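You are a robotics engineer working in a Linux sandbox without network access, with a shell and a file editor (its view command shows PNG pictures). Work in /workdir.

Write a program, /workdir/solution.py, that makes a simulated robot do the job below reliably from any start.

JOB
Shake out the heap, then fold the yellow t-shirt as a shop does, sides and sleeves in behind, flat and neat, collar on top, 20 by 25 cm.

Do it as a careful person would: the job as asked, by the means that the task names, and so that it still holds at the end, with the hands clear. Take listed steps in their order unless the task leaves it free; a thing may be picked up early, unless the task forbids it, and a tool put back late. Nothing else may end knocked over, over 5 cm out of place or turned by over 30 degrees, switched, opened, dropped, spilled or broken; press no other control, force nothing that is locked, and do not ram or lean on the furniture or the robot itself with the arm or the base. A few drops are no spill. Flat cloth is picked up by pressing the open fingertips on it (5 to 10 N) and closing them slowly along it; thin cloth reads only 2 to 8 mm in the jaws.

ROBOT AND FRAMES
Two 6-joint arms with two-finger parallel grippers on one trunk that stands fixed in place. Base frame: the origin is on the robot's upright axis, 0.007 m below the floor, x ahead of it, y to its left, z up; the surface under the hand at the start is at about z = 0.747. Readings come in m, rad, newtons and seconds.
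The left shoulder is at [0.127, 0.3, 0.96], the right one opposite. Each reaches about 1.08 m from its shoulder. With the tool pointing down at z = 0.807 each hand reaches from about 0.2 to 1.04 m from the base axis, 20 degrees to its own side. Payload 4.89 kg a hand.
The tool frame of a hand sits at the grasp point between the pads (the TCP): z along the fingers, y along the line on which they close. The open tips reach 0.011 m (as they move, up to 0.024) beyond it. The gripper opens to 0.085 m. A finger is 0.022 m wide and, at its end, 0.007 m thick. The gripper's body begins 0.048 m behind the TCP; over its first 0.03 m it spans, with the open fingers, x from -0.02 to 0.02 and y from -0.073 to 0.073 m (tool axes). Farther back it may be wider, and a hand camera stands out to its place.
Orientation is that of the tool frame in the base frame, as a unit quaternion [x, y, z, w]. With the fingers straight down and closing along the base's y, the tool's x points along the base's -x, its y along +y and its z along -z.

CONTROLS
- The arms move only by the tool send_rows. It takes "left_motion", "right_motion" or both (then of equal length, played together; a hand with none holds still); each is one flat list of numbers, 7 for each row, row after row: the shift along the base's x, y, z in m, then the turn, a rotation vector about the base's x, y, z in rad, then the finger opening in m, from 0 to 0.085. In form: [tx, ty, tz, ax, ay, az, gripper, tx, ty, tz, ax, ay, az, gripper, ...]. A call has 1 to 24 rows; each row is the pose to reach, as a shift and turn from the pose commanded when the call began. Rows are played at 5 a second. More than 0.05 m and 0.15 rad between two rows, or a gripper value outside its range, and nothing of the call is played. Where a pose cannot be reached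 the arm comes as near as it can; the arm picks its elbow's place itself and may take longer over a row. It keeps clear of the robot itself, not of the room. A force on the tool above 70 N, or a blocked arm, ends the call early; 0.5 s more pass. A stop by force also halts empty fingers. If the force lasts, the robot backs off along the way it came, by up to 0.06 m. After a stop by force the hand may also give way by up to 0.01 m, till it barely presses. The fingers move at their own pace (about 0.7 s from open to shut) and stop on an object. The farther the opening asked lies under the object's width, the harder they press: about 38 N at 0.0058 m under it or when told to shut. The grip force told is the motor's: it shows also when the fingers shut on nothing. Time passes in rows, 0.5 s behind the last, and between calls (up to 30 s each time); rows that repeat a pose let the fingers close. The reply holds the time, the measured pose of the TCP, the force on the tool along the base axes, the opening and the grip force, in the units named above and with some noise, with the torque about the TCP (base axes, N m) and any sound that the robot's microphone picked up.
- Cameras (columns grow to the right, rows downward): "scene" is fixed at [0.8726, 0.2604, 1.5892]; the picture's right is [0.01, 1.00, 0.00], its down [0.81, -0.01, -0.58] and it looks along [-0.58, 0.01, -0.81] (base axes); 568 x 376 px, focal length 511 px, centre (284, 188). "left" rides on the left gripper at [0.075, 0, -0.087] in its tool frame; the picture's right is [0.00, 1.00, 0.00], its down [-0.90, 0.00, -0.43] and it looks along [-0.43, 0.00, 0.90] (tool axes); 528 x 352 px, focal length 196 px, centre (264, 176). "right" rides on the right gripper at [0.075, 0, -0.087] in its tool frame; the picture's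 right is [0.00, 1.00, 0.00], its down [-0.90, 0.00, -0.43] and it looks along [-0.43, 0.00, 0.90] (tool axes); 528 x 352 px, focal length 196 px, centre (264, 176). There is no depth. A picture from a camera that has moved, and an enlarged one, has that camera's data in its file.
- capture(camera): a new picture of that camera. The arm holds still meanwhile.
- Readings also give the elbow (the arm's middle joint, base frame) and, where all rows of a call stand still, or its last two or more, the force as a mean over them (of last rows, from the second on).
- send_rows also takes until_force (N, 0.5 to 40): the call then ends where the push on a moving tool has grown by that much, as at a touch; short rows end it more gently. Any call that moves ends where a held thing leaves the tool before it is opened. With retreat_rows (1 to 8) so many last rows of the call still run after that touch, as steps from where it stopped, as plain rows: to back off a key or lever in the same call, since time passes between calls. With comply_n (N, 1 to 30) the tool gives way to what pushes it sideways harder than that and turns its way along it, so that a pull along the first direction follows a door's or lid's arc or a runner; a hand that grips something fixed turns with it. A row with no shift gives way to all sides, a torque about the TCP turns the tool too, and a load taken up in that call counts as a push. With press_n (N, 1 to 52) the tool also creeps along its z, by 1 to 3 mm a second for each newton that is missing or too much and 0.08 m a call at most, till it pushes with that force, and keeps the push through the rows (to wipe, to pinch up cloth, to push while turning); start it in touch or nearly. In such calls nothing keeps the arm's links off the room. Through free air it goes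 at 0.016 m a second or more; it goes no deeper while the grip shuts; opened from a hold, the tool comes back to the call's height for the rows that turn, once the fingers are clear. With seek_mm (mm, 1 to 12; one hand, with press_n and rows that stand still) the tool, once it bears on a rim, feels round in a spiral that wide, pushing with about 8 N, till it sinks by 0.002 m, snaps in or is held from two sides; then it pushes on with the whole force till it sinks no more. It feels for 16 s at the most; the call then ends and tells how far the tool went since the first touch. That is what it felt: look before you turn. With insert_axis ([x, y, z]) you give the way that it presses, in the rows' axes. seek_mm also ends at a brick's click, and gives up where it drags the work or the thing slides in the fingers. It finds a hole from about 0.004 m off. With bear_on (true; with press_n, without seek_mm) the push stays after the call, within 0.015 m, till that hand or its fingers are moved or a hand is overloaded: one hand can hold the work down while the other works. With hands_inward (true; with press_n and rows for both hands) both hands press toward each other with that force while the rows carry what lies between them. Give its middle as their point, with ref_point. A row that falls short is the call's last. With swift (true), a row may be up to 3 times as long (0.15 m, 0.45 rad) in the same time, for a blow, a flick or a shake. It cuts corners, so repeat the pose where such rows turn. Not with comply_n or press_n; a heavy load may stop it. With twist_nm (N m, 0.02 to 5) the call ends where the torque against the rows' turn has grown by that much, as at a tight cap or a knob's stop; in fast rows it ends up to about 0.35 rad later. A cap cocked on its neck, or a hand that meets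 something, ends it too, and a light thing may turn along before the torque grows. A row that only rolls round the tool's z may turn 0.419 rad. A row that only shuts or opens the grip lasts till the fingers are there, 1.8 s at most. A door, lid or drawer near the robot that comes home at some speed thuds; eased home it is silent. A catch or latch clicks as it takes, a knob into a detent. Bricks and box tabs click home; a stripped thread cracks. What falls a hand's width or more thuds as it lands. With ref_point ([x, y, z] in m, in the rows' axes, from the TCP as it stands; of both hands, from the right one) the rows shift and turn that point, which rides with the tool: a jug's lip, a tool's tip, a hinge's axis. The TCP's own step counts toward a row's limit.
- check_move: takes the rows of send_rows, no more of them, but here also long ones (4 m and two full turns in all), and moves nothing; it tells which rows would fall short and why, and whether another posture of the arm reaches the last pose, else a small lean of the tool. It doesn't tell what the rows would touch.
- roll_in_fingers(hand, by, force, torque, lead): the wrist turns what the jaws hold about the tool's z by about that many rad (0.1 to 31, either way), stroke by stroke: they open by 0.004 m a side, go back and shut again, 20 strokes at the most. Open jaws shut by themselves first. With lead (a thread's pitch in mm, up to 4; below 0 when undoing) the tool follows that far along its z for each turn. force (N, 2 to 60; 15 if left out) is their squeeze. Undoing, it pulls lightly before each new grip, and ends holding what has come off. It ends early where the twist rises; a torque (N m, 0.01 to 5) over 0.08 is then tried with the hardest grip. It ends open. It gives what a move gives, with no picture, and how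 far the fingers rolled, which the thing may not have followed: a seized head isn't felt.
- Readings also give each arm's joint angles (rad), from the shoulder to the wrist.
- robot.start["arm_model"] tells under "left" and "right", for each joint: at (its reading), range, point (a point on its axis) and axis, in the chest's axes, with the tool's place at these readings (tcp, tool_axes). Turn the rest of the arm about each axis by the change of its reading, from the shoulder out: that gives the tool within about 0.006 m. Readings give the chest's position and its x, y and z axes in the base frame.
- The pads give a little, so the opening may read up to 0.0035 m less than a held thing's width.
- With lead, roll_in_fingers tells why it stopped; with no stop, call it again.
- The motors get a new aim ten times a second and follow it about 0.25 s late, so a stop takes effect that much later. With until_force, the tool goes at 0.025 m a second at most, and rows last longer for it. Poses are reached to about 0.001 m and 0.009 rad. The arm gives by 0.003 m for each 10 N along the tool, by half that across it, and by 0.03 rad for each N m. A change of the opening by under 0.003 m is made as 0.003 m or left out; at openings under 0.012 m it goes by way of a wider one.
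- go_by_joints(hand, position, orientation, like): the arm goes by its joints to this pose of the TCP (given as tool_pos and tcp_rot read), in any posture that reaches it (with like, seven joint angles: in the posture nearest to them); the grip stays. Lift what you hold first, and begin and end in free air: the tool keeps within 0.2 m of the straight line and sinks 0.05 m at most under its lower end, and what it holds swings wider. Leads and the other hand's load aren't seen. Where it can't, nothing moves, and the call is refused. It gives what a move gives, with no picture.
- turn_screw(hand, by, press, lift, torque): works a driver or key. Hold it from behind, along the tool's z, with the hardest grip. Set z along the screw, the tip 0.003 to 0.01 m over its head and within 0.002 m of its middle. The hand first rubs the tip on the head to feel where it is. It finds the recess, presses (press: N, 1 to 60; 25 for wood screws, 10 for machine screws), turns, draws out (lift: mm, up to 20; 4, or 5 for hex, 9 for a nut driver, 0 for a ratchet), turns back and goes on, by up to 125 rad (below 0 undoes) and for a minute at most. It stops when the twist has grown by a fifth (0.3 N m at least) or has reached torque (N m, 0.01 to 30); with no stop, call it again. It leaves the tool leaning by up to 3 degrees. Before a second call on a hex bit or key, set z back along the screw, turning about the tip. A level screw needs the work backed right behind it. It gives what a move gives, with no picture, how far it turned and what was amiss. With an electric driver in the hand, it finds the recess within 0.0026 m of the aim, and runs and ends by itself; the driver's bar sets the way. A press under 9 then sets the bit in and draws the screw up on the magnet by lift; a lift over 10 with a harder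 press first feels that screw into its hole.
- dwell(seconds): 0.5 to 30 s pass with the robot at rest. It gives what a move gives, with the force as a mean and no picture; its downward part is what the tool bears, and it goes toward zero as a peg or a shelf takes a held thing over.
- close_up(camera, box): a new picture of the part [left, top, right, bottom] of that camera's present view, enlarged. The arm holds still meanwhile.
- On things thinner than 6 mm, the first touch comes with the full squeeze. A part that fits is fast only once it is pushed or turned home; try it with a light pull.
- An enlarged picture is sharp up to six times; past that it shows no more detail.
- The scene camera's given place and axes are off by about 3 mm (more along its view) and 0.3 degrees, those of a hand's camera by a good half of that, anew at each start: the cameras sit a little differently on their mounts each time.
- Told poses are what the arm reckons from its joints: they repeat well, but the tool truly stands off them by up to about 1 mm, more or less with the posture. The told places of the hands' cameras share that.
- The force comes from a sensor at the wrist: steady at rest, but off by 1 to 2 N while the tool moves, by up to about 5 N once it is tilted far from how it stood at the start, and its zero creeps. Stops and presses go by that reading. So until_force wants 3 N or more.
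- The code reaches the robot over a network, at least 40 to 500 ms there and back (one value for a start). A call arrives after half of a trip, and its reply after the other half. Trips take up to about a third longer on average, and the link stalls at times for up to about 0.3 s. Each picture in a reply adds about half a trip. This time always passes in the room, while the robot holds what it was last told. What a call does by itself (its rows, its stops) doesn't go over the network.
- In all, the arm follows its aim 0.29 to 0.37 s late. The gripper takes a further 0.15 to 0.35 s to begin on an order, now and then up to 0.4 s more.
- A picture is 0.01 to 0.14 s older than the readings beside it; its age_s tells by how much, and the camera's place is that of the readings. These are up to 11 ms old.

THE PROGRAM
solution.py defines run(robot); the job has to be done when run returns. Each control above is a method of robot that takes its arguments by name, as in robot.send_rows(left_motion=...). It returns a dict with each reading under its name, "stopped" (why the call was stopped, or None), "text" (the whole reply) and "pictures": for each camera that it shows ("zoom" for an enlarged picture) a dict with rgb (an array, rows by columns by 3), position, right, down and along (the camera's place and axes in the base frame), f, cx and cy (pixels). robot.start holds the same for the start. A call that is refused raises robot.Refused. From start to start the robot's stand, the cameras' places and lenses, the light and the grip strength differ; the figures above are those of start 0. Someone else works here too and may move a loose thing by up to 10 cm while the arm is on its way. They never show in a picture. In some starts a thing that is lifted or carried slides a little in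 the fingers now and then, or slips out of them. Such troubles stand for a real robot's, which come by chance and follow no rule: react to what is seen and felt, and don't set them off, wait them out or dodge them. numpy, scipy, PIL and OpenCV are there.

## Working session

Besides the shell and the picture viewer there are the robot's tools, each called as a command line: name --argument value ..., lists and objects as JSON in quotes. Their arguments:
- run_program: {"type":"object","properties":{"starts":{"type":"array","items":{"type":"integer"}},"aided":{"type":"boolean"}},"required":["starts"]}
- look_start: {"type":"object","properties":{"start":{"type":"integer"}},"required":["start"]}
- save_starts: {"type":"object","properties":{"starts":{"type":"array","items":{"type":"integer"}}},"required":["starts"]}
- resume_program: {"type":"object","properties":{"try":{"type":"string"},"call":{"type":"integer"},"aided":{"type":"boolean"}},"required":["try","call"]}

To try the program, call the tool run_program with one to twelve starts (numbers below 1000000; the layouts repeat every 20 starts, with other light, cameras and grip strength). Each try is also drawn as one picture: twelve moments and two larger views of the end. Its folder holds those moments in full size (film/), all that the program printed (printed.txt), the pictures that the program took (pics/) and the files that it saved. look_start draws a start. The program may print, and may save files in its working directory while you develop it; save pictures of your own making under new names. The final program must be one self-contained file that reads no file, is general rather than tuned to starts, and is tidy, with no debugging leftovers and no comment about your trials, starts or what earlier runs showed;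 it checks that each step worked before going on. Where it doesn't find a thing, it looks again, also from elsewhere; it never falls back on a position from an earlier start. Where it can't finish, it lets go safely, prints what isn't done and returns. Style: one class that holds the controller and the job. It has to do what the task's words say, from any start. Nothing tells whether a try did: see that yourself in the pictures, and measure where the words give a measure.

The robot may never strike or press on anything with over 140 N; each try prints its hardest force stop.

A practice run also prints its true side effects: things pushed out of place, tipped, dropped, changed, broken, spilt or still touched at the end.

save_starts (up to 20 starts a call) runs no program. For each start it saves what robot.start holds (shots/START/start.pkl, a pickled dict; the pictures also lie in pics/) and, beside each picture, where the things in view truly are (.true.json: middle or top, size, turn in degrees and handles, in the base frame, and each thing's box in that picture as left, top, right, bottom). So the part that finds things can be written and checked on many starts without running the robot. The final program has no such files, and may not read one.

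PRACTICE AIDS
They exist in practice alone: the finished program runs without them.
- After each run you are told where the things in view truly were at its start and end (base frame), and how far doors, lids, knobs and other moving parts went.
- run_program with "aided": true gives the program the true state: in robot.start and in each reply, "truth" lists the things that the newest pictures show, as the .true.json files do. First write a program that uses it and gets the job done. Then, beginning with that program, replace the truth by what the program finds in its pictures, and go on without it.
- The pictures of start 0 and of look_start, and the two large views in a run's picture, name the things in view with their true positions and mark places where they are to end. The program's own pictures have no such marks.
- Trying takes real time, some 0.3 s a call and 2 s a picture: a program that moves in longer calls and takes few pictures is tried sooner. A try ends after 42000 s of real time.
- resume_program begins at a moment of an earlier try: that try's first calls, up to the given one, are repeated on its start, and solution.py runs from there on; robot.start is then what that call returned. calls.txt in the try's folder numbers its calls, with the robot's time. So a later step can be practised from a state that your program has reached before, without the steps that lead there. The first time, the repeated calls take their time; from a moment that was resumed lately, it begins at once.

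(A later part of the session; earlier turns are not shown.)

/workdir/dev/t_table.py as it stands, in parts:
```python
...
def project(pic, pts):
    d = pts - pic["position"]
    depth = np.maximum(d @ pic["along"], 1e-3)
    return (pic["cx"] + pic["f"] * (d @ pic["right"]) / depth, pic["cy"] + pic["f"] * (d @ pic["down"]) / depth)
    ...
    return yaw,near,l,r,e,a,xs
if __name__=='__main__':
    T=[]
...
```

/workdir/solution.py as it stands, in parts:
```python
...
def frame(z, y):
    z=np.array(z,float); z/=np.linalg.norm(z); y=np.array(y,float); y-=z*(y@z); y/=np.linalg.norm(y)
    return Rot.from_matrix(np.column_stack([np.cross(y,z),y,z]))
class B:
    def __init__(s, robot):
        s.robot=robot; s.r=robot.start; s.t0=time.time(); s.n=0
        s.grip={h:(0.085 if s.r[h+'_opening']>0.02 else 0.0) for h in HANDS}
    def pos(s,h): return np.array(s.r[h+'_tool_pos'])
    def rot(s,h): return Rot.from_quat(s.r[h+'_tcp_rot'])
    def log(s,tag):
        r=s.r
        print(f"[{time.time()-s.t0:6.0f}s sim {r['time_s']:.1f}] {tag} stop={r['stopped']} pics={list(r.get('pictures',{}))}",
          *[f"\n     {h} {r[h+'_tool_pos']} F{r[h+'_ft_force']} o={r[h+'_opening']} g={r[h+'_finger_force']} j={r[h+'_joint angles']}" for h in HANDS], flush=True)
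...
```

View /workdir/dev/o.png

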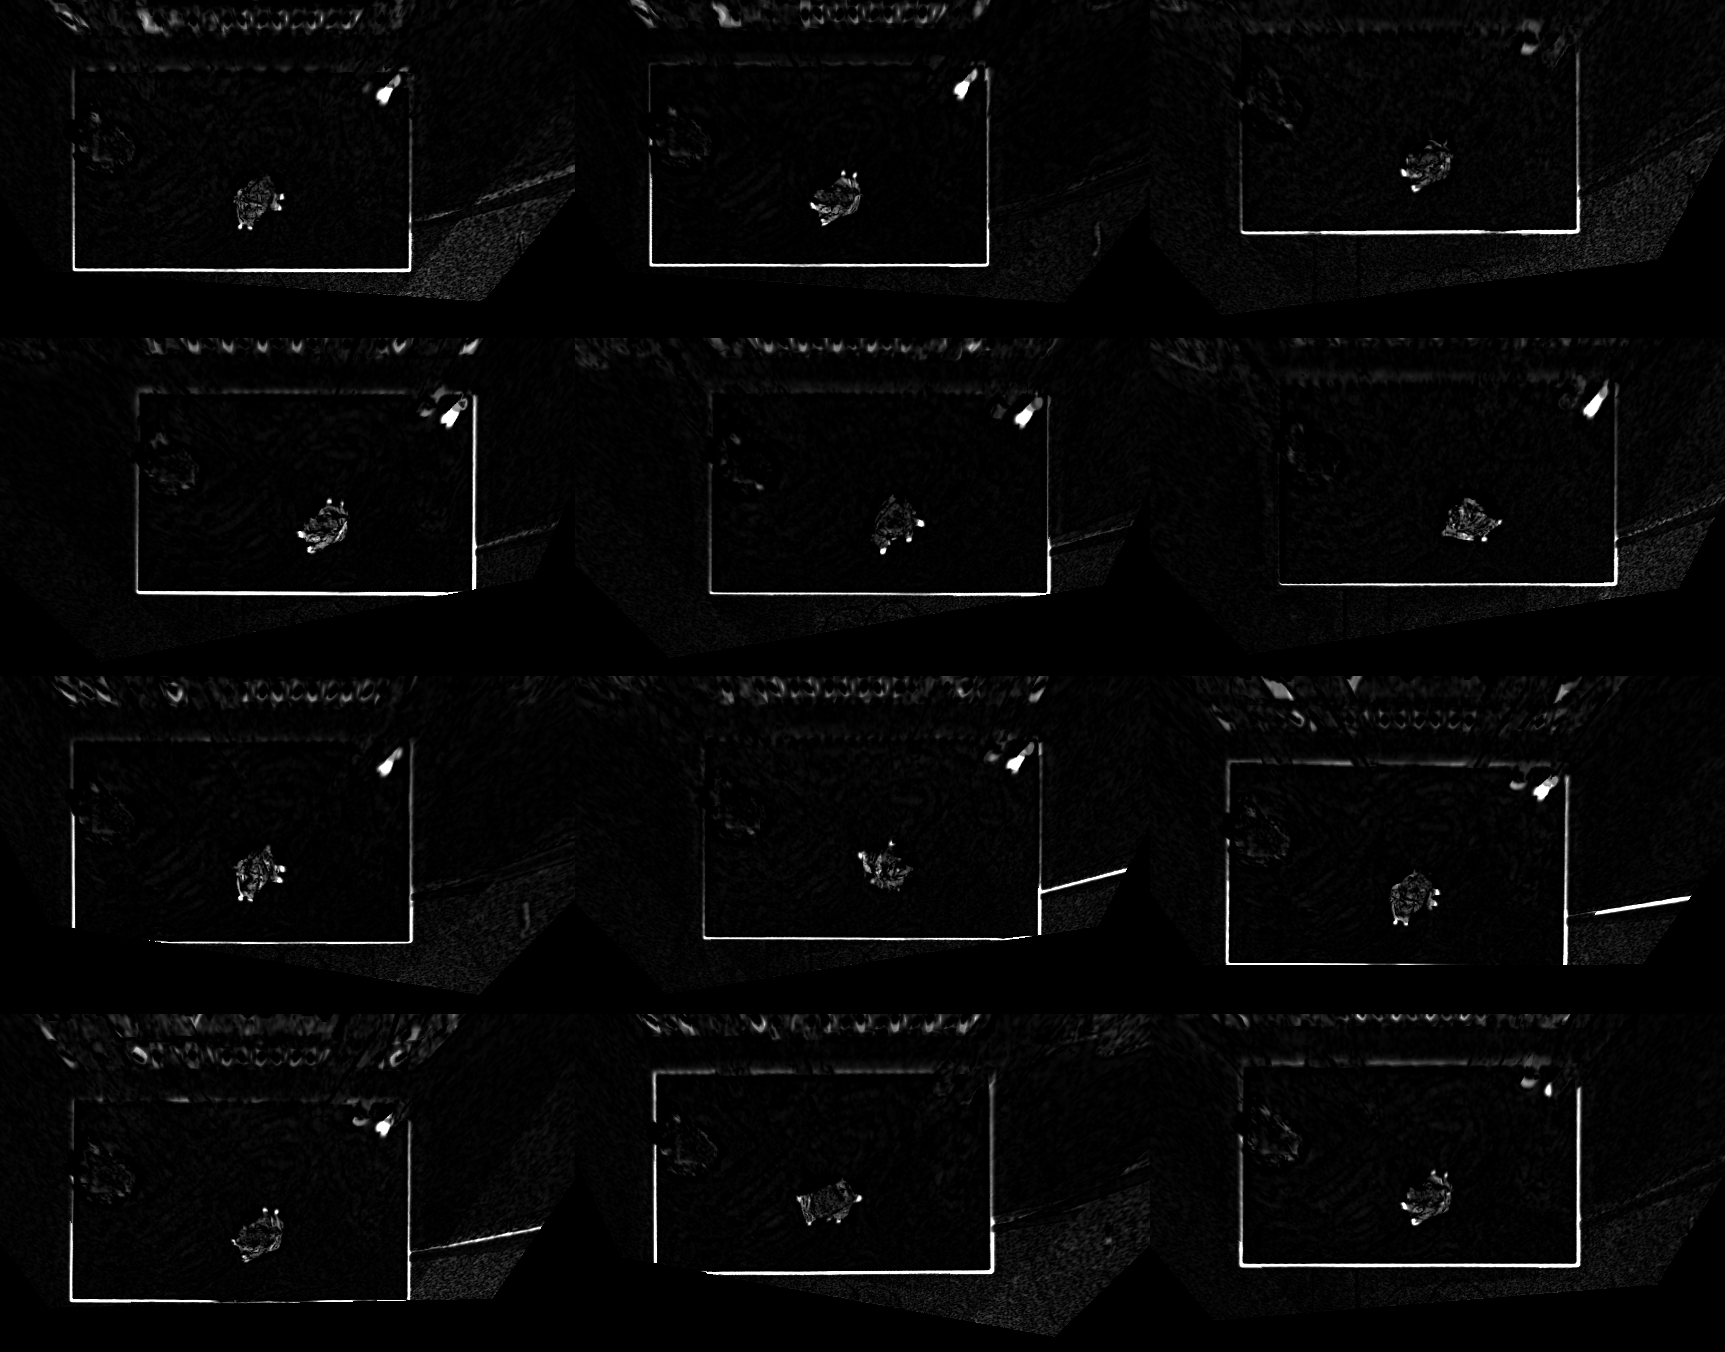

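```bash
cd /workdir; cat > dev/core.py <<'E'
import cv2
import numpy as np
from scipy import ndimage
from scipy.spatial.transform import Rotation

cv2.setNumThreads(1)

HANDS = ("left", "right")
SIDE = {"left": 1.0, "right": -1.0}
OTHER = {"left": "right", "right": "left"}
TOOL_DOWN = Rotation.from_quat([0, 1, 0, 0])
PIXEL = 0.002
TABLE_DEPTH = 0.80
TIP = 0.024


class Trouble(Exception):
    pass


def unit(v):
    v = np.asarray(v, float)
    return v / max(np.linalg.norm(v), 1e-9)


def perp(v):
    return np.array([-v[1], v[0]])


def wrap(a, period=2 * np.pi):
    return (a + period / 2) % period - period / 2


class Core:
    def __init__(self, robot):
        self.robot = robot
        self.state = robot.start
        self.turn = Rotation.identity()
        self.origin = np.array([0.0, 0.0, 0.745])
        self.half_width = 0.675
        self.grip = {h: 0.085 if self.state[h + "_opening"] > 0.02 else 0.0 for h in HANDS}
        self.touched = False

    # ---- frames
    def to_base(self, p):
        return self.turn.apply(p) + self.origin

    def to_table(self, p):
        return self.turn.inv().apply(np.asarray(p, float) - self.origin)

    def pose(self, hand):
        """x, y, z, yaw and the lean (a level rotation vector) in the table frame."""
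        rot = self.turn.inv() * Rotation.from_quat(self.state[hand + "_tcp_rot"]) * TOOL_DOWN.inv()
        q = rot.as_quat()
        yaw = wrap(2 * np.arctan2(q[2], q[3]))
        lean = (rot * Rotation.from_rotvec([0, 0, -yaw])).as_rotvec()
        return np.r_[self.to_table(self.state[hand + "_tool_pos"]), yaw, lean[:2]]

    def rotation(self, pose):
        return (self.turn * Rotation.from_rotvec([pose[4], pose[5], 0])
                * Rotation.from_rotvec([0, 0, pose[3]]) * TOOL_DOWN)

    def shoulder(self, hand):
        return self.to_table([0.06, 0.42 * SIDE[hand], 0.96])

    def joints(self, hand, pose):
        """Elbow, end of the forearm, wrist and TCP in the table frame, and the arm's stretch."""
        side, foot = SIDE[hand], self.shoulder(hand)
        along = (self.turn.inv() * self.rotation(pose)).apply([0, 0, 1])
        wrist = pose[:3] - 0.242 * along
        d = (wrist - foot)[:2]
        bearing = np.arctan2(d[1], d[0]) + side * np.arcsin(min(0.134 / np.linalg.norm(d), 1))
        out = np.array([np.cos(bearing), np.sin(bearing), 0])
        across = np.array([-out[1], out[0], 0])
        knuckle = wrist - 0.1 * unit(np.cross(along, across))
        r, h = (knuckle - foot) @ out, knuckle[2] - foot[2]
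        stretch = np.hypot(r, h)
        rise = np.arctan2(h, r) + np.arccos(np.clip((stretch ** 2 + 0.425 ** 2 - 0.392 ** 2) / (0.85 * stretch), -1, 1))
        elbow = foot + 0.425 * (np.cos(rise) * out + np.sin(rise) * np.array([0, 0, 1]))
        return np.array([elbow - 0.138 * side * across, elbow, knuckle + 0.127 * side * across, knuckle, wrist, pose[:3]]), stretch

    def at(self, hand, xy, z, yaw=None, lean=(0.0, 0.0)):
        """A pose with the fingers down, leant outward as far as the arm's reach needs."""
        yaw = self.pose(hand)[3] if yaw is None else yaw
        outward = -perp(unit(np.asarray(xy[:2]) - self.shoulder(hand)[:2]))
        for tilt in np.arange(0, 1.7, 0.05):
            pose = np.r_[xy[:2], z, yaw, np.asarray(lean) + tilt * outward]
            if self.joints(hand, pose)[1] < 0.785:
                break
        return pose

    # ---- motion
    def send(self, rows, **options):
        """rows: hand -> list of (pose, opening)."""
        count = max(len(r) for r in rows.values())
        for first in range(0, count, 24):
            motions = {}
            for hand, way in rows.items():
                here = np.array(self.state[hand + "_tool_pos"])
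                back = Rotation.from_quat(self.state[hand + "_tcp_rot"]).inv()
                flat = []
                for pose, opening in way[first:first + 24]:
                    flat += [*(self.to_base(pose[:3]) - here), *(self.rotation(pose) * back).as_rotvec(), opening]
                    self.grip[hand] = opening
                motions[hand + "_motion"] = [float(v) for v in flat]
            self.state = self.robot.send_rows(**motions, **options)
            if self.state["stopped"]:
                break
        return self.state["stopped"]

    def rows(self, ways, step=0.047, turn=0.135, grips=None):
        """Cuts ways (hand -> poses, the same number for each hand) into rows of an even pace."""
        ways = {h: np.array([self.pose(h), *w]) for h, w in ways.items()}
        legs = len(next(iter(ways.values()))) - 1
        cost = np.full(legs, 1e-6)
        for way in ways.values():
            d = np.diff(way, axis=0)
            spin = np.hypot(d[:, 3], np.linalg.norm(d[:, 4:], axis=1))
            spin = spin + 0.5 * np.minimum(np.abs(d[:, 3]), np.linalg.norm(d[:, 4:], axis=1))
            cost = np.maximum(cost, np.maximum(np.linalg.norm(d[:, :3], axis=1) / step, spin / turn))
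        marks = np.r_[0, np.cumsum(cost)]
        times = np.linspace(0, marks[-1], int(np.ceil(marks[-1])) + 1)[1:]
        grips = {**self.grip, **(grips or {})}
        return {h: [(np.array([np.interp(t, marks, c) for c in way.T]), grips[h]) for t in times]
                for h, way in ways.items()}

    def move(self, ways, step=0.047, grips=None, fast=False, **options):
        if fast:
            return self.send(self.rows(ways, 0.10, 0.3, grips), swift=True, **options)
        return self.send(self.rows(ways, step, grips=grips), **options)

    # ---- seeing
    def capture(self, camera):
        return self.robot.capture(camera=camera)["pictures"][camera]

    @staticmethod
    def project(pic, points):
        d = points - pic["position"]
        depth = np.maximum(d @ pic["along"], 1e-3)
        return (pic["cx"] + pic["f"] * (d @ pic["right"]) / depth,
                pic["cy"] + pic["f"] * (d @ pic["down"]) / depth)

    def sample(self, pic, image, points):
        u, v = self.project(pic, points)
        seen = (u >= 0) & (v >= 0) & (u <= image.shape[1] - 1) & (v <= image.shape[0] - 1)
        return cv2.remap(image, u.astype("f4"), v.astype("f4"), cv2.INTER_LINEAR), seen

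    def find_table(self, pics):
        step = 0.004
        xs, ys = np.arange(0.05, 1.1, step), np.arange(-1.1, 1.1, step)
        grid = np.stack([*np.meshgrid(xs, ys, indexing="ij"), np.full((len(xs), len(ys)), self.origin[2])], -1)
        rims = []
        for pic in pics:
            rgb = cv2.GaussianBlur(pic["rgb"].astype("f4"), (0, 0), 0.7) + 8
            rim = cv2.morphologyEx(np.log(rgb[..., 0] / rgb[..., 2]), cv2.MORPH_TOPHAT, np.ones((9, 9), "u1"))
            rims.append(np.minimum(rim, 0.3))

        def rim_map(yaw, rows=slice(None)):
            points = grid[rows] @ Rotation.from_rotvec([0, 0, yaw]).as_matrix().T
            views = [self.sample(pic, rim, points) for pic, rim in zip(pics, rims)]
            return np.nan_to_num(np.fmin.reduce([np.where(seen, v, np.nan) for v, seen in views]))

        near_rows = xs < 0.6
        yaw = 0.0
        for offsets in (np.arange(-24, 25, 1.0), np.arange(-0.75, 0.8, 0.25)):
            yaw = max(yaw + np.radians(offsets), key=lambda a: rim_map(a, near_rows).sum(1).max())
        rim = rim_map(yaw)
        row = int(np.argmax(rim[near_rows].sum(1)))
        sides = np.percentile(rim[row:row + int(0.6 / step)], 40, axis=0)
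        left, right = ys[np.argmax(sides * (ys > 0.2))], ys[np.argmax(sides * (ys < -0.2))]
        self.turn = Rotation.from_rotvec([0, 0, yaw])
        self.origin = self.turn.apply([xs[row], (left + right) / 2, self.origin[2]])
        self.half_width = (left - right) / 2

    # top view: row 0 is x = TABLE_DEPTH, column 0 is y = +0.68
    SHAPE = (430, 680)

    @staticmethod
    def to_cell(xy):
        xy = np.asarray(xy, float)
        return np.stack([(0.68 - xy[..., 1]) / PIXEL, (TABLE_DEPTH - xy[..., 0]) / PIXEL], -1)

    @staticmethod
    def from_cell(cell):
        cell = np.asarray(cell, float)
        return np.stack([TABLE_DEPTH - cell[..., 1] * PIXEL, 0.68 - cell[..., 0] * PIXEL], -1)

    def top_view(self, pic, z=0.003):
        cols, rows = np.meshgrid(np.arange(self.SHAPE[1]), np.arange(self.SHAPE[0]))
        xy = self.from_cell(np.stack([cols, rows], -1))
        points = np.dstack([xy, np.full(self.SHAPE, z)]) @ self.turn.as_matrix().T + self.origin
        rgb, seen = self.sample(pic, pic["rgb"], points)
        return rgb, seen

    def cloth_mask(self, pic, z=0.003):
        rgb, seen = self.top_view(pic, z)
        rgb = cv2.GaussianBlur(rgb.astype("f4"), (0, 0), 0.8) + 4
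        tint = np.log((rgb[..., 0] + rgb[..., 1]) / (2 * rgb[..., 2]))
        top = np.zeros(self.SHAPE, bool)
        top[10:390, 15:-15] = True
        bare = top & seen & (rgb.min(-1) > 50) & (tint < 0.25)
        tint -= np.median(tint[bare])
        mask = (seen & (tint > 0.42)).astype("u1")
        mask[:4] = 0
        mask = cv2.morphologyEx(mask, cv2.MORPH_OPEN, cv2.getStructuringElement(cv2.MORPH_ELLIPSE, (7, 7)))
        labels, n = ndimage.label(mask)
        if n == 0:
            return mask > 0
        return labels == 1 + np.argmax(np.bincount(labels.ravel())[1:])

    def points(self, mask):
        return self.from_cell(np.argwhere(mask)[:, ::-1])
E
cat > dev/dbg.py <<'E'

import os, time, json, pickle, re
class Spy:
    """Development only: logs every call."""
    def __init__(self, robot):
        self.r = robot; self.start = robot.start; self.Refused = robot.Refused; self.t0 = time.time(); self.n = 0
        self.f = open("log.txt", "w"); self.truth = None; self.cpu = time.process_time()
        m = re.search(r"start(\d+)", os.getcwd()); self.number = int(m.group(1)) if m else 0
    def note(self, *a):
        print(*[np.round(x, 3).tolist() if isinstance(x, (np.ndarray, float)) else x for x in a], file=self.f, flush=True)
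    def __getattr__(self, name):
        fn = getattr(self.r, name)
        def call(**kw):
            cpu = time.process_time() - self.cpu
            r = fn(**kw); self.n += 1; self.cpu = time.process_time()
            opts = {k: (len(v) // 7 if k.endswith("motion") else v) for k, v in kw.items()}
            s = f"#{self.n} real {time.time()-self.t0:.0f} cpu {cpu:.1f} sim {r.get('time_s')} {name} {opts}"
            if "left_tool_pos" in r and name not in ("capture", "close_up", "check_move"):
                for h in ("left", "right"):
                    if h + "_motion" in kw or name != "send_rows":
                        s += f" | {h[0]} {r[h+'_tool_pos']} F{r[h+'_ft_force']} o{r[h+'_opening']} g{r[h+'_finger_force']}"
            for line in r.get("text", "").split("\n"):
                if line and not re.match(r"(time_s|left_|right_|chest|stops so far|(left|right) joints allow)", line): s += "\n      ! " + line[:250]
            for t in r.get("truth") or []:
                if "shirt" in t["name"] and t != self.truth and name in ("capture", "close_up"):
                    self.truth = t; s += "\n      truth " + json.dumps({k: v for k, v in t.items() if k not in ("name", "box", "corners")})
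            print(s, file=self.f, flush=True)
            return r
        return call
def save_view(job, name, pic, mask=None, marks=(), polys=(), z=0.003):
    rgb, _ = job.top_view(pic, z); rgb = np.ascontiguousarray(rgb)
    if mask is not None:
        cs, _ = cv2.findContours(mask.astype("u1"), cv2.RETR_LIST, cv2.CHAIN_APPROX_NONE); cv2.drawContours(rgb, cs, -1, (0, 255, 0), 1)
    for p in polys: cv2.polylines(rgb, [job.to_cell(np.asarray(p)[:, :2]).round().astype("i4")], True, (255, 0, 255), 1)
    for m in marks: cv2.circle(rgb, tuple(int(round(v)) for v in job.to_cell(np.asarray(m)[:2])), 4, (255, 0, 0), -1)
    t = job.robot.truth
    if t:
        for k, c in zip("HHSSN", t["own_corners"] + [t["neck"]]):
            cv2.putText(rgb, k, tuple(int(v) for v in job.to_cell(job.to_table(c)[:2]) + [-4, 4]), 0, 0.4, (0, 0, 255), 1)
    cv2.putText(rgb, f"{job.robot.number} {name} #{job.robot.n}" + (f" open {t['lies_open']}" if t else ""), (5, 422), 0, 0.6, (255, 255, 255), 2)
    cv2.imwrite(f"v{job.robot.n:03d}_{name}.png", rgb[..., ::-1])
    pickle.dump(dict(pic=pic, turn=job.turn.as_rotvec(), origin=job.origin, truth=t, poses={h: job.pose(h) for h in HANDS}, grip=dict(job.grip)), open(f"v{job.robot.n:03d}_{name}.pkl", "wb"))
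E
cat > dev/e3.py <<'E'

class Job(Core):
    def survey(self):
        self.move({h: [self.at(h, (0.36, 0.17 * SIDE[h]), 0.615, 0.0)] for h in HANDS}, fast=True)
        pics = [self.capture(h) for h in HANDS]
        self.find_table(pics)
        ahead = self.to_table([0.6, 0, 0.75])
        self.mid = np.clip(0.5 * ahead[1], -0.13, 0.07)
        self.robot.note("table", self.origin, self.turn.as_rotvec(), self.half_width, "mid", self.mid)
        return pics

    def lookout(self, hand, y):
        return self.at(hand, (0.10, y), 0.56, 0.0, (0.0, 0.0))

    def jaw_yaw(self, closing):
        return wrap(np.arctan2(closing[1], closing[0]) - np.pi / 2, np.pi)

    def pinch(self, spots, width, nrows):
        """spots: hand -> (xy, closing direction)"""
        yaws = {h: self.jaw_yaw(c) for h, (xy, c) in spots.items()}
        self.move({h: [self.at(h, xy, 0.15, yaws[h])] for h, (xy, c) in spots.items()}, grips={h: width for h in spots}, fast=True)
        self.move({h: [self.at(h, xy, 0.045, yaws[h])] for h, (xy, c) in spots.items()})
        for h, (xy, c) in spots.items():
            self.move({h: [self.at(h, xy, 0.005, yaws[h])]}, until_force=4.0)
            self.robot.note("touch", h, self.pose(h))
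        rows = {h: [(self.pose(h), width)] + [(self.pose(h), w) for w in np.linspace(width, 0, nrows + 1)[1:]] + [(self.pose(h), 0.0)] for h in spots}
        self.send(rows, press_n=7.0)
        self.robot.note("pinched", {h: (round(self.pose(h)[2], 4), self.state[h + "_opening"]) for h in spots})

    def shake(self, hands, times=2):
        rows = {}
        for h in hands:
            p = self.pose(h); low = p.copy(); low[2] -= 0.12
            rows[h] = [(q, 0.0) for q in [low, low, p, p] * times]
        self.send(rows, swift=True)

    def lay_out(self, hand, tag):
        s, o = SIDE[hand], OTHER[hand]
        p = self.pose(hand)
        top = self.at(hand, (0.25, self.mid - 0.20 * s), 0.74, 0.0)
        away = self.at(o, (0.05, -0.42 * s), 0.40, 0.0)
        self.move({hand: [self.at(hand, p[:2], 0.2)], o: [away]}, grips={o: 0.085})
        self.move({hand: [top]})
        self.shake([hand])
        self.capture("scene")
        self.move({hand: [self.at(hand, (0.20, 0.42 * s), 0.08, 0.0)]})
        self.move({o: [self.lookout(o, -0.25 * s)]}, fast=True)
        pic = self.capture(o); mask = self.cloth_mask(pic)
        pts = self.points(mask); hold = self.pose(hand)[:2]
        tip = pts[np.argmax(np.linalg.norm(pts - hold, axis=1))]
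        spot, closing = self.spot(pts, tip)
        save_view(self, tag, pic, mask, [tip, spot])
        self.robot.note("length", np.linalg.norm(tip - hold))
        return spot, closing

    def spot(self, pts, tip):
        inward = unit(pts[np.linalg.norm(pts - tip, axis=1) < 0.05].mean(0) - tip)
        return (tip + 0.018 * inward, inward) if self.radial else (tip + 0.022 * inward, perp(inward))

    def go(self):
        k = STARTS.index(self.robot.number)
        self.radial = k % 2 == 0; width = (0.04, 0.06)[k // 2 % 2]; nrows = (2, 4, 7)[k // 4]
        self.robot.note("variant radial", self.radial, width, nrows)
        pics = self.survey()
        masks = [self.cloth_mask(p) for p in pics]; mask = masks[0] & masks[1]
        pts = self.points(mask); c = pts.mean(0)
        tip = pts[np.argmax(np.linalg.norm(pts - c, axis=1) - 0.3 * (pts[:, 0] - c[0]))]
        spot = self.spot(pts, tip)
        save_view(self, "heap", pics[0], mask, [tip, spot[0]])
        self.move({"right": [self.at("right", (0.05, -0.42), 0.40, 0.0)]}, fast=True)
        self.pinch({"left": spot}, width, nrows)
        spot = self.lay_out("left", "lay1")
        self.pinch({"right": spot}, width, nrows)
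        self.send({"left": [(self.pose("left"), 0.06)] * 2})
        spot = self.lay_out("right", "lay2")
        self.pinch({"left": spot}, width, nrows)
        D = np.linalg.norm(self.pose("left")[:2] - self.pose("right")[:2])
        both = lambda x, z, d: {h: [self.at(h, (x, self.mid + SIDE[h] * d / 2), z)] for h in HANDS}
        self.move(both(0.3, 0.42, D - 0.06))
        for d in np.arange(D - 0.02, D + 0.2, 0.025):
            self.send({h: [(w[0], 0.0)] * 3 for h, w in both(0.3, 0.42, d).items()})
            pull = (self.turn.inv().apply(self.state["right_ft_force"])[1] - self.turn.inv().apply(self.state["left_ft_force"])[1]) / 2
            self.robot.note("stretch", d, pull)
            if abs(pull) > 2.5: break
        d -= 0.02
        self.move(both(0.3, 0.42, d))
        self.shake(HANDS); self.capture("scene")
        self.move(both(0.52, 0.36, d))
        self.move(both(0.12, 0.035, d))
        self.send({h: [(self.pose(h), 0.05)] * 2 for h in HANDS})
        self.move({h: [self.at(h, self.pose(h)[:2], 0.15), self.lookout(h, self.mid + 0.17 * SIDE[h])] for h in HANDS}, fast=True, grips={h: 0.085 for h in HANDS})
        for h in HANDS:
            pic = self.capture(h); save_view(self, "diag" + h[0], pic, self.cloth_mask(pic))
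        self.robot.close_up(camera="left", box=[100, 0, 364, 176])

STARTS = [0, 1, 2, 3, 4, 5, 6, 10, 11, 13, 14, 7]
def run(robot):
    Job(Spy(robot)).go()
E
cat > dev/mock.py <<'E'
"""Offline stand-in for the robot: checks row limits, reach, walls and arm-to-arm distance. Pictures come from a flat drawing."""
import pickle, sys, os, json, numpy as np, cv2, importlib.util
from scipy.spatial.transform import Rotation as Rot
sys.path.insert(0,'/workdir/dev')
import core
TAB={0:(4.25,.268,.18),1:(4.25,.288,.172),2:(-7.25,.42,.112),4:(-11,.328,-.074),5:(-9.75,.328,-.068),6:(-8.75,.364,-.04),7:(9.5,.284,.18),10:(-9,.3,-.04),11:(0,.196,.162),12:(-1,.204,.186),13:(10.25,.316,.154),14:(-4.75,.348,.108),3:(-4,.36,.13)}
def segd(a,b,c,d):
    t=np.linspace(0,1,9)[:,None]; P=a+(b-a)*t; Q=c+(d-c)*t
    return np.linalg.norm(P[:,None]-Q[None],axis=-1).min()
class Mock:
    class Refused(Exception): pass
    def __init__(s,n,shapes=None):
        s.start=pickle.load(open(f'/workdir/shots/{n}/start.pkl','rb')); s.st={k:v for k,v in s.start.items() if k not in('pictures',)}
        y,near,c=TAB[n]; s.k=core.Core(s); s.k.turn=Rot.from_euler('z',y,degrees=True); s.k.origin=s.k.turn.apply([near,c,0.742])
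        s.n=0; s.warn=[]; s.shapes=shapes; s.caps=0; s.mins=dict(wall=9,arms=9,stretch=0)
    def reply(s,**kw): return {**s.st,'text':'','pictures':{},'stopped':None,**kw}
    def audit(s):
        s.k.state=s.st; J={}
        for h in core.HANDS:
            J[h],st=s.k.joints(h,s.k.pose(h)); s.mins['stretch']=max(s.mins['stretch'],st)
            if st>0.81: s.warn.append((s.n,h,'reach',round(st,3)))
            if st<0.2: s.warn.append((s.n,h,'folded',round(st,3)))
            w=(0.72-np.abs(J[h][:,1]).max()-0.075); w=min(w,0.85-J[h][:,0].max()-0.075); s.mins['wall']=min(s.mins['wall'],w)
            if w<0.03: s.warn.append((s.n,h,'wall',round(w,3)))
            if J[h][:5,2].min()<0.09: s.warn.append((s.n,h,'low',round(J[h][:5,2].min(),3)))
        d=min(segd(J['left'][i],J['left'][i+1],J['right'][j],J['right'][j+1]) for i in range(5) for j in range(5)); s.mins['arms']=min(s.mins['arms'],d)
        if d<0.15: s.warn.append((s.n,'arms',round(d,3)))
    def send_rows(s,left_motion=None,right_motion=None,swift=False,until_force=None,press_n=None,**kw):
        s.n+=1; M={h:np.array(m).reshape(-1,7) for h,m in (('left',left_motion),('right',right_motion)) if m is not None}
        n=len(next(iter(M.values()))); assert 1<=n<=24 and all(len(m)==n for m in M.values())
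        k=3 if swift else 1; P={h:(np.array(s.st[h+'_tool_pos']),Rot.from_quat(s.st[h+'_tcp_rot'])) for h in M}; stopped=None
        for h,m in M.items():
            mm=np.vstack([np.zeros(7),m]); R=Rot.from_rotvec(mm[:,3:6])
            assert np.linalg.norm(np.diff(mm[:,:3],axis=0),axis=1).max()<=0.05*k,('step',s.n)
            assert (R[1:]*R[:-1].inv()).magnitude().max()<=0.15*k,('turn',s.n,(R[1:]*R[:-1].inv()).magnitude().max())
            assert m[:,6].min()>=0 and m[:,6].max()<=0.085
        for i in range(n):
            for h,m in M.items():
                p=P[h][0]+m[i,:3]
                if p[2]<0.742+0.02:
                    if until_force: stopped='touch'
                    elif p[2]<0.742+0.008: s.warn.append((s.n,h,'ram',round(p[2],3)))
                    p[2]=0.742+0.02
                s.st[h+'_tool_pos']=p.tolist(); s.st[h+'_tcp_rot']=(Rot.from_rotvec(m[i,3:6])*P[h][1]).as_quat().tolist(); s.st[h+'_opening']=max(m[i,6],0.004)
            s.audit()
        s.st['time_s']=round(s.st['time_s']+0.2*n+0.8,1)
        s.st['left_ft_force']=[0,-3,0]; s.st['right_ft_force']=[0,3,0]
        return s.reply(stopped=stopped)
    def dwell(s,seconds): s.n+=1; return s.reply()
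    def picture(s,camera,box=None):
        if camera=='scene': p=dict(s.start['pictures']['scene'])
        else:
            R=Rot.from_quat(s.st[camera+'_tcp_rot']); p=dict(position=np.array(s.st[camera+'_tool_pos'])+R.apply([.075,0,-.087]),right=R.apply([0,1,0]),down=R.apply([-.9024,0,-.4307]),along=R.apply([-.4307,0,.9024]),f=196.,cx=264.,cy=176.,rgb=np.zeros((352,528,3),'u1'))
        h,w=p['rgb'].shape[:2]
        if box is not None:
            z=min(w/(box[2]-box[0]),h/(box[3]-box[1])); p.update(f=p['f']*z,cx=w/2-((box[0]+box[2])/2-p['cx'])*z,cy=h/2-((box[1]+box[3])/2-p['cy'])*z)
        u,v=np.meshgrid(np.arange(w),np.arange(h)); d=p['along']+(u[...,None]-p['cx'])/p['f']*p['right']+(v[...,None]-p['cy'])/p['f']*p['down']
        t=(0.742-p['position'][2])/np.minimum(d[...,2],-1e-3); X=s.k.to_table((p['position']+t[...,None]*d).reshape(-1,3)).reshape(h,w,3)
        im=np.full((h,w,3),90,'u1'); x,y=X[...,0],X[...,1]
        im[(x>-0.005)&(x<0.805)&(abs(y)<0.68)]=(140,70,30); im[(x>0.005)&(x<0.795)&(abs(y)<0.67)]=(160,165,175)
        m=np.zeros(s.k.SHAPE,'u1'); cv2.fillPoly(m,[s.k.to_cell(np.array(s.shapes(s))).round().astype('i4')],1)
        c=s.k.to_cell(X[...,:2]).astype('f4'); im[cv2.remap(m,c[...,0],c[...,1],cv2.INTER_NEAREST)>0]=(180,135,25)
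        p['rgb']=im; return p
    def capture(s,camera): s.n+=1; s.caps+=1; return s.reply(pictures={camera:s.picture(camera)})
    def close_up(s,camera,box): s.n+=1; return s.reply(pictures={'zoom':s.picture(camera,box)})
def load():
    spec=importlib.util.spec_from_file_location('sol','/workdir/solution.py'); m=importlib.util.module_from_spec(spec); spec.loader.exec_module(m); return m
def trial(m,n,shapes):
    d=f'/tmp/mock/start{n}'; os.makedirs(d,exist_ok=True); os.chdir(d); r=Mock(n,shapes); m.run(r)
    seen={}
    for w in r.warn: seen[w[:-1]]=w[-1]
    print(n,'sim',r.st['time_s'],'calls',r.n,{k:round(float(v),3) for k,v in r.mins.items()},[(*k,float(v)) for k,v in seen.items()][:8])
if __name__=='__main__':
    def shapes(r):
        L,R=[r.k.to_table(r.st[h+'_tool_pos']) for h in core.HANDS]
        if r.st['left_opening']<0.01 and L[2]<0.15: return [L[:2],(0.3,-0.1),(0.25,-0.28),(0.15,-0.1)]
        if r.st['right_opening']<0.01 and R[2]<0.15: return [R[:2],(0.3,0.1),(0.25,0.28),(0.15,0.1)]
        return [(0.15,0),(0.3,0.1),(0.4,0),(0.3,-0.1)]
    m=load()
    for n in map(int,sys.argv[1:]): trial(m,n,shapes)
E
cat dev/core.py dev/dbg.py dev/e3.py > solution.py; python3 dev/mock.py 0 2 4 11 13 6 7
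```

```text
0 sim 66.4 calls 43 {'wall': 0.005, 'arms': 0.225, 'stretch': 0.785} [(1, 'right', 'wall', 0.026), (4, 'right', 'wall', 0.014), (5, 'right', 'wall', 0.014), (6, 'right', 'wall', 0.014), (7, 'right', 'wall', 0.014), (8, 'right', 'wall', 0.014), (9, 'right', 'wall', 0.014), (10, 'right', 'wall', 0.014)]
2 sim 67.0 calls 43 {'wall': 0.093, 'arms': 0.283, 'stretch': 0.782} []
4 sim 69.0 calls 43 {'wall': 0.109, 'arms': 0.25, 'stretch': 0.778} [(38, 'right', 'folded', 0.197), (39, 'right', 'folded', 0.197)]
11 sim 68.6 calls 43 {'wall': -0.009, 'arms': 0.239, 'stretch': 0.781} [(4, 'right', 'wall', 0.026), (5, 'right', 'wall', 0.026), (6, 'right', 'wall', 0.026), (7, 'right', 'wall', 0.026), (8, 'right', 'wall', 0.026), (9, 'right', 'wall', 0.026), (10, 'right', 'wall', 0.026), (11, 'right', 'wall', 0.026)]
13 sim 69.6 calls 43 {'wall': 0.056, 'arms': 0.216, 'stretch': 0.779} [(38, 'left', 'folded', 0.187), (39, 'left', 'folded', 0.187)]
6 sim 69.2 calls 43 {'wall': 0.116, 'arms': 0.253, 'stretch': 0.781} []
7 sim 69.6 calls 43 {'wall': 0.02, 'arms': 0.198, 'stretch': 0.78} [(4, 'right', 'wall', 0.023), (5, 'right', 'wall', 0.023), (6, 'right', 'wall', 0.023), (7, 'right', 'wall', 0.023), (8, 'right', 'wall', 0.023), (9, 'right', 'wall', 0.023), (10, 'right', 'wall', 0.023), (11, 'right', 'wall', 0.023)]
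```

```bash
cd /workdir; sed -i 's/(0.05, -0.42 \* s)/(0.15, -0.35 * s)/; s/(0.05, -0.42)/(0.15, -0.35)/; s/(0.20, 0.42 \* s)/(0.22, 0.40 * s)/' dev/e3.py; sed -i 's/if st<0.2:/if st<0.15:/' dev/mock.py; cat dev/core.py dev/dbg.py dev/e3.py > solution.py; python3 dev/mock.py 0 1 2 3 4 5 6 10 11 13 14 7 | cut -c1-260
```

```text
0 sim 65.8 calls 43 {'wall': 0.017, 'arms': 0.103, 'stretch': 0.785} [(1, 'right', 'wall', 0.026), (4, 'right', 'wall', 0.029), (5, 'right', 'wall', 0.029), (6, 'right', 'wall', 0.029), (7, 'right', 'wall', 0.029), (8, 'right', 'wall', 0.029), (9, 'right', 'wa
1 sim 65.8 calls 43 {'wall': 0.031, 'arms': 0.104, 'stretch': 0.781} [(10, 'arms', 0.146), (11, 'arms', 0.146), (13, 'arms', 0.141)]
2 sim 66.6 calls 43 {'wall': 0.098, 'arms': 0.166, 'stretch': 0.782} []
3 sim 65.8 calls 43 {'wall': 0.077, 'arms': 0.146, 'stretch': 0.782} [(11, 'arms', 0.146)]
4 sim 68.4 calls 43 {'wall': 0.125, 'arms': 0.128, 'stretch': 0.779} [(23, 'arms', 0.128)]
5 sim 66.8 calls 43 {'wall': 0.126, 'arms': 0.128, 'stretch': 0.783} [(23, 'arms', 0.128)]
6 sim 68.2 calls 43 {'wall': 0.131, 'arms': 0.131, 'stretch': 0.781} [(23, 'arms', 0.131)]
10 sim 66.6 calls 43 {'wall': 0.132, 'arms': 0.13, 'stretch': 0.78} [(23, 'arms', 0.13)]
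11 sim 68.0 calls 43 {'wall': -0.003, 'arms': 0.122, 'stretch': 0.781} [(4, 'right', 'wall', 0.019), (5, 'right', 'wall', 0.019), (6, 'right', 'wall', 0.019), (7, 'right', 'wall', 0.019), (8, 'right', 'wall', 0.019), (9, 'right', 'wall', 0.019), (10, 'right', 
13 sim 69.0 calls 43 {'wall': 0.058, 'arms': 0.095, 'stretch': 0.779} [(10, 'arms', 0.142), (11, 'arms', 0.142), (13, 'arms', 0.137)]
14 sim 69.0 calls 43 {'wall': 0.098, 'arms': 0.157, 'stretch': 0.784} []
7 sim 69.0 calls 43 {'wall': 0.03, 'arms': 0.095, 'stretch': 0.78} [(4, 'right', 'wall', 0.03), (10, 'arms', 0.141), (11, 'arms', 0.141), (13, 'arms', 0.137)]
```

```bash
cd /workdir; cat > dev/t_wall.py <<'E'
import pickle,sys,numpy as np,cv2
sys.path.insert(0,'dev'); import core
from PIL import Image
class R: pass
T=[]
for n,h,z0 in((2,'left',.739),(2,'right',.739),(13,'right',.741)):
    r=R(); r.start=pickle.load(open(f'shots/{n}/start.pkl','rb')); k=core.Core(r); k.origin[2]=z0
    pics=[pickle.load(open(f'runs/004_start{n}/{c}.pkl','rb')) for c in core.HANDS]; k.find_table(pics)
    xs=np.arange(0.4,-0.8,-0.004); ys=np.arange(1.1,-1.1,-0.004)
    P=np.stack([*np.meshgrid(xs,ys,indexing='ij'),np.full((len(xs),len(ys)),0.007-z0)],-1)@k.turn.as_matrix().T+k.origin
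    im,_=k.sample(pics[h=='right'],pics[h=='right']['rgb'],P); im=np.clip(im*1.8,0,255).astype('u1')
    for y in(-.9,-.8,-.7,.7,.8,.9): cv2.line(im,(int((1.1-y)/.004),0),(int((1.1-y)/.004),300),(255,0,0),1)
    T.append(im)
# far wall and door by plane sweep
r=R(); r.start=pickle.load(open(f'shots/13/start.pkl','rb')); k=core.Core(r); k.origin[2]=.741
pics=[pickle.load(open(f'runs/004_start13/{c}.pkl','rb')) for c in core.HANDS]; k.find_table(pics)
def ncc(P):
    v=[k.sample(p,p['rgb'].astype('f4'),P@k.turn.as_matrix().T+k.origin) for p in pics]; ok=v[0][1]&v[1][1]
    return np.corrcoef(v[0][0][ok].ravel(),v[1][0][ok].ravel())[0,1]
Y,Z=np.meshgrid(np.arange(-.4,0.1,.005),np.arange(.05,.25,.005))
print([(round(x,2),round(ncc(np.dstack([Y*0+x,Y,Z])),2)) for x in np.arange(.8,.95,.01)])
Image.fromarray(np.hstack(T)).save('dev/o.png')
E
python3 dev/t_wall.py | sed 's/np.float64//g'
```

```text
[((0.8), (0.63)), ((0.81), (0.63)), ((0.82), (0.6)), ((0.83), (0.54)), ((0.84), (0.47)), ((0.85), (0.4)), ((0.86), (0.34)), ((0.87), (0.29)), ((0.88), (0.29)), ((0.89), (0.31)), ((0.9), (0.33)), ((0.91), (0.33)), ((0.92), (0.36)), ((0.93), (0.38)), ((0.94), (0.39))]
```

View /workdir/dev/o.png

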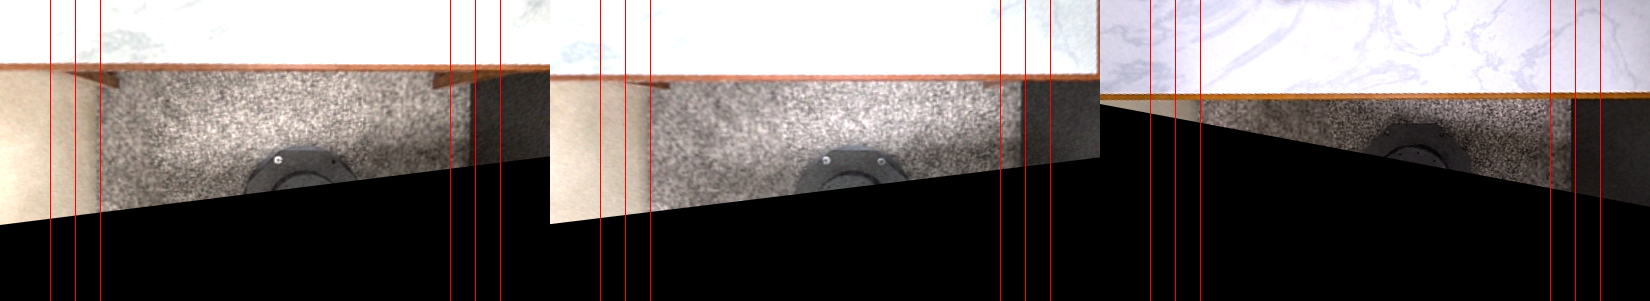

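```bash
cd /workdir; python3 - <<'E'
s=open('dev/mock.py').read()
s=s.replace("w=(0.72-np.abs(J[h][:,1]).max()-0.075); w=min(w,0.85-J[h][:,0].max()-0.075)","w=min((0.71-J[h][:,1]).min(),(np.where(J[h][:,0]<0.05,0.77,0.72)+J[h][:,1]).min(),0.81-J[h][:,0].max())-0.075")
open('dev/mock.py','w').write(s)
s=open('dev/e3.py').read()
s=s.replace("(0.25, self.mid - 0.20 * s), 0.74","(0.42, self.mid - 0.12 * s), 0.74").replace("(0.15, -0.35 * s), 0.40","(0.15, -0.40 * s), 0.30").replace("(0.15, -0.35), 0.40","(0.15, -0.40), 0.30").replace("(0.22, 0.40 * s)","(0.16, 0.42 * s)")
open('dev/e3.py','w').write(s)
E
cat dev/core.py dev/dbg.py dev/e3.py > solution.py; python3 dev/mock.py 0 1 2 3 4 5 6 10 11 13 14 7 | cut -c1-260
```

```text
0 sim 66.4 calls 43 {'wall': 0.067, 'arms': 0.309, 'stretch': 0.78} []
1 sim 66.6 calls 43 {'wall': 0.078, 'arms': 0.311, 'stretch': 0.783} []
2 sim 67.6 calls 43 {'wall': 0.113, 'arms': 0.34, 'stretch': 0.818} [(22, 'right', 'reach', 0.818), (23, 'right', 'reach', 0.818)]
3 sim 67.0 calls 43 {'wall': 0.1, 'arms': 0.34, 'stretch': 0.793} []
4 sim 69.2 calls 43 {'wall': 0.1, 'arms': 0.34, 'stretch': 0.806} []
5 sim 67.6 calls 43 {'wall': 0.102, 'arms': 0.34, 'stretch': 0.797} []
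6 sim 69.4 calls 43 {'wall': 0.107, 'arms': 0.34, 'stretch': 0.806} []
10 sim 67.6 calls 43 {'wall': 0.11, 'arms': 0.34, 'stretch': 0.78} []
11 sim 68.6 calls 43 {'wall': 0.047, 'arms': 0.325, 'stretch': 0.781} [(38, 'left', 'folded', 0.134), (39, 'left', 'folded', 0.134)]
13 sim 70.0 calls 43 {'wall': 0.06, 'arms': 0.302, 'stretch': 0.804} []
14 sim 70.0 calls 43 {'wall': 0.113, 'arms': 0.34, 'stretch': 0.784} []
7 sim 70.0 calls 43 {'wall': 0.059, 'arms': 0.301, 'stretch': 0.793} []
```

```bash
cd /workdir; sed -i 's/(0.42, self.mid - 0.12 \* s), 0.74/(0.38, self.mid - 0.12 * s), 0.74/; s/both(0.12, 0.035, d)/both(0.14, 0.035, d)/' dev/e3.py; cat dev/core.py dev/dbg.py dev/e3.py > solution.py; python3 dev/mock.py 2 11 | cut -c1-260
```

```text
2 sim 67.4 calls 43 {'wall': 0.113, 'arms': 0.34, 'stretch': 0.792} []
11 sim 68.2 calls 43 {'wall': 0.051, 'arms': 0.31, 'stretch': 0.783} []
```

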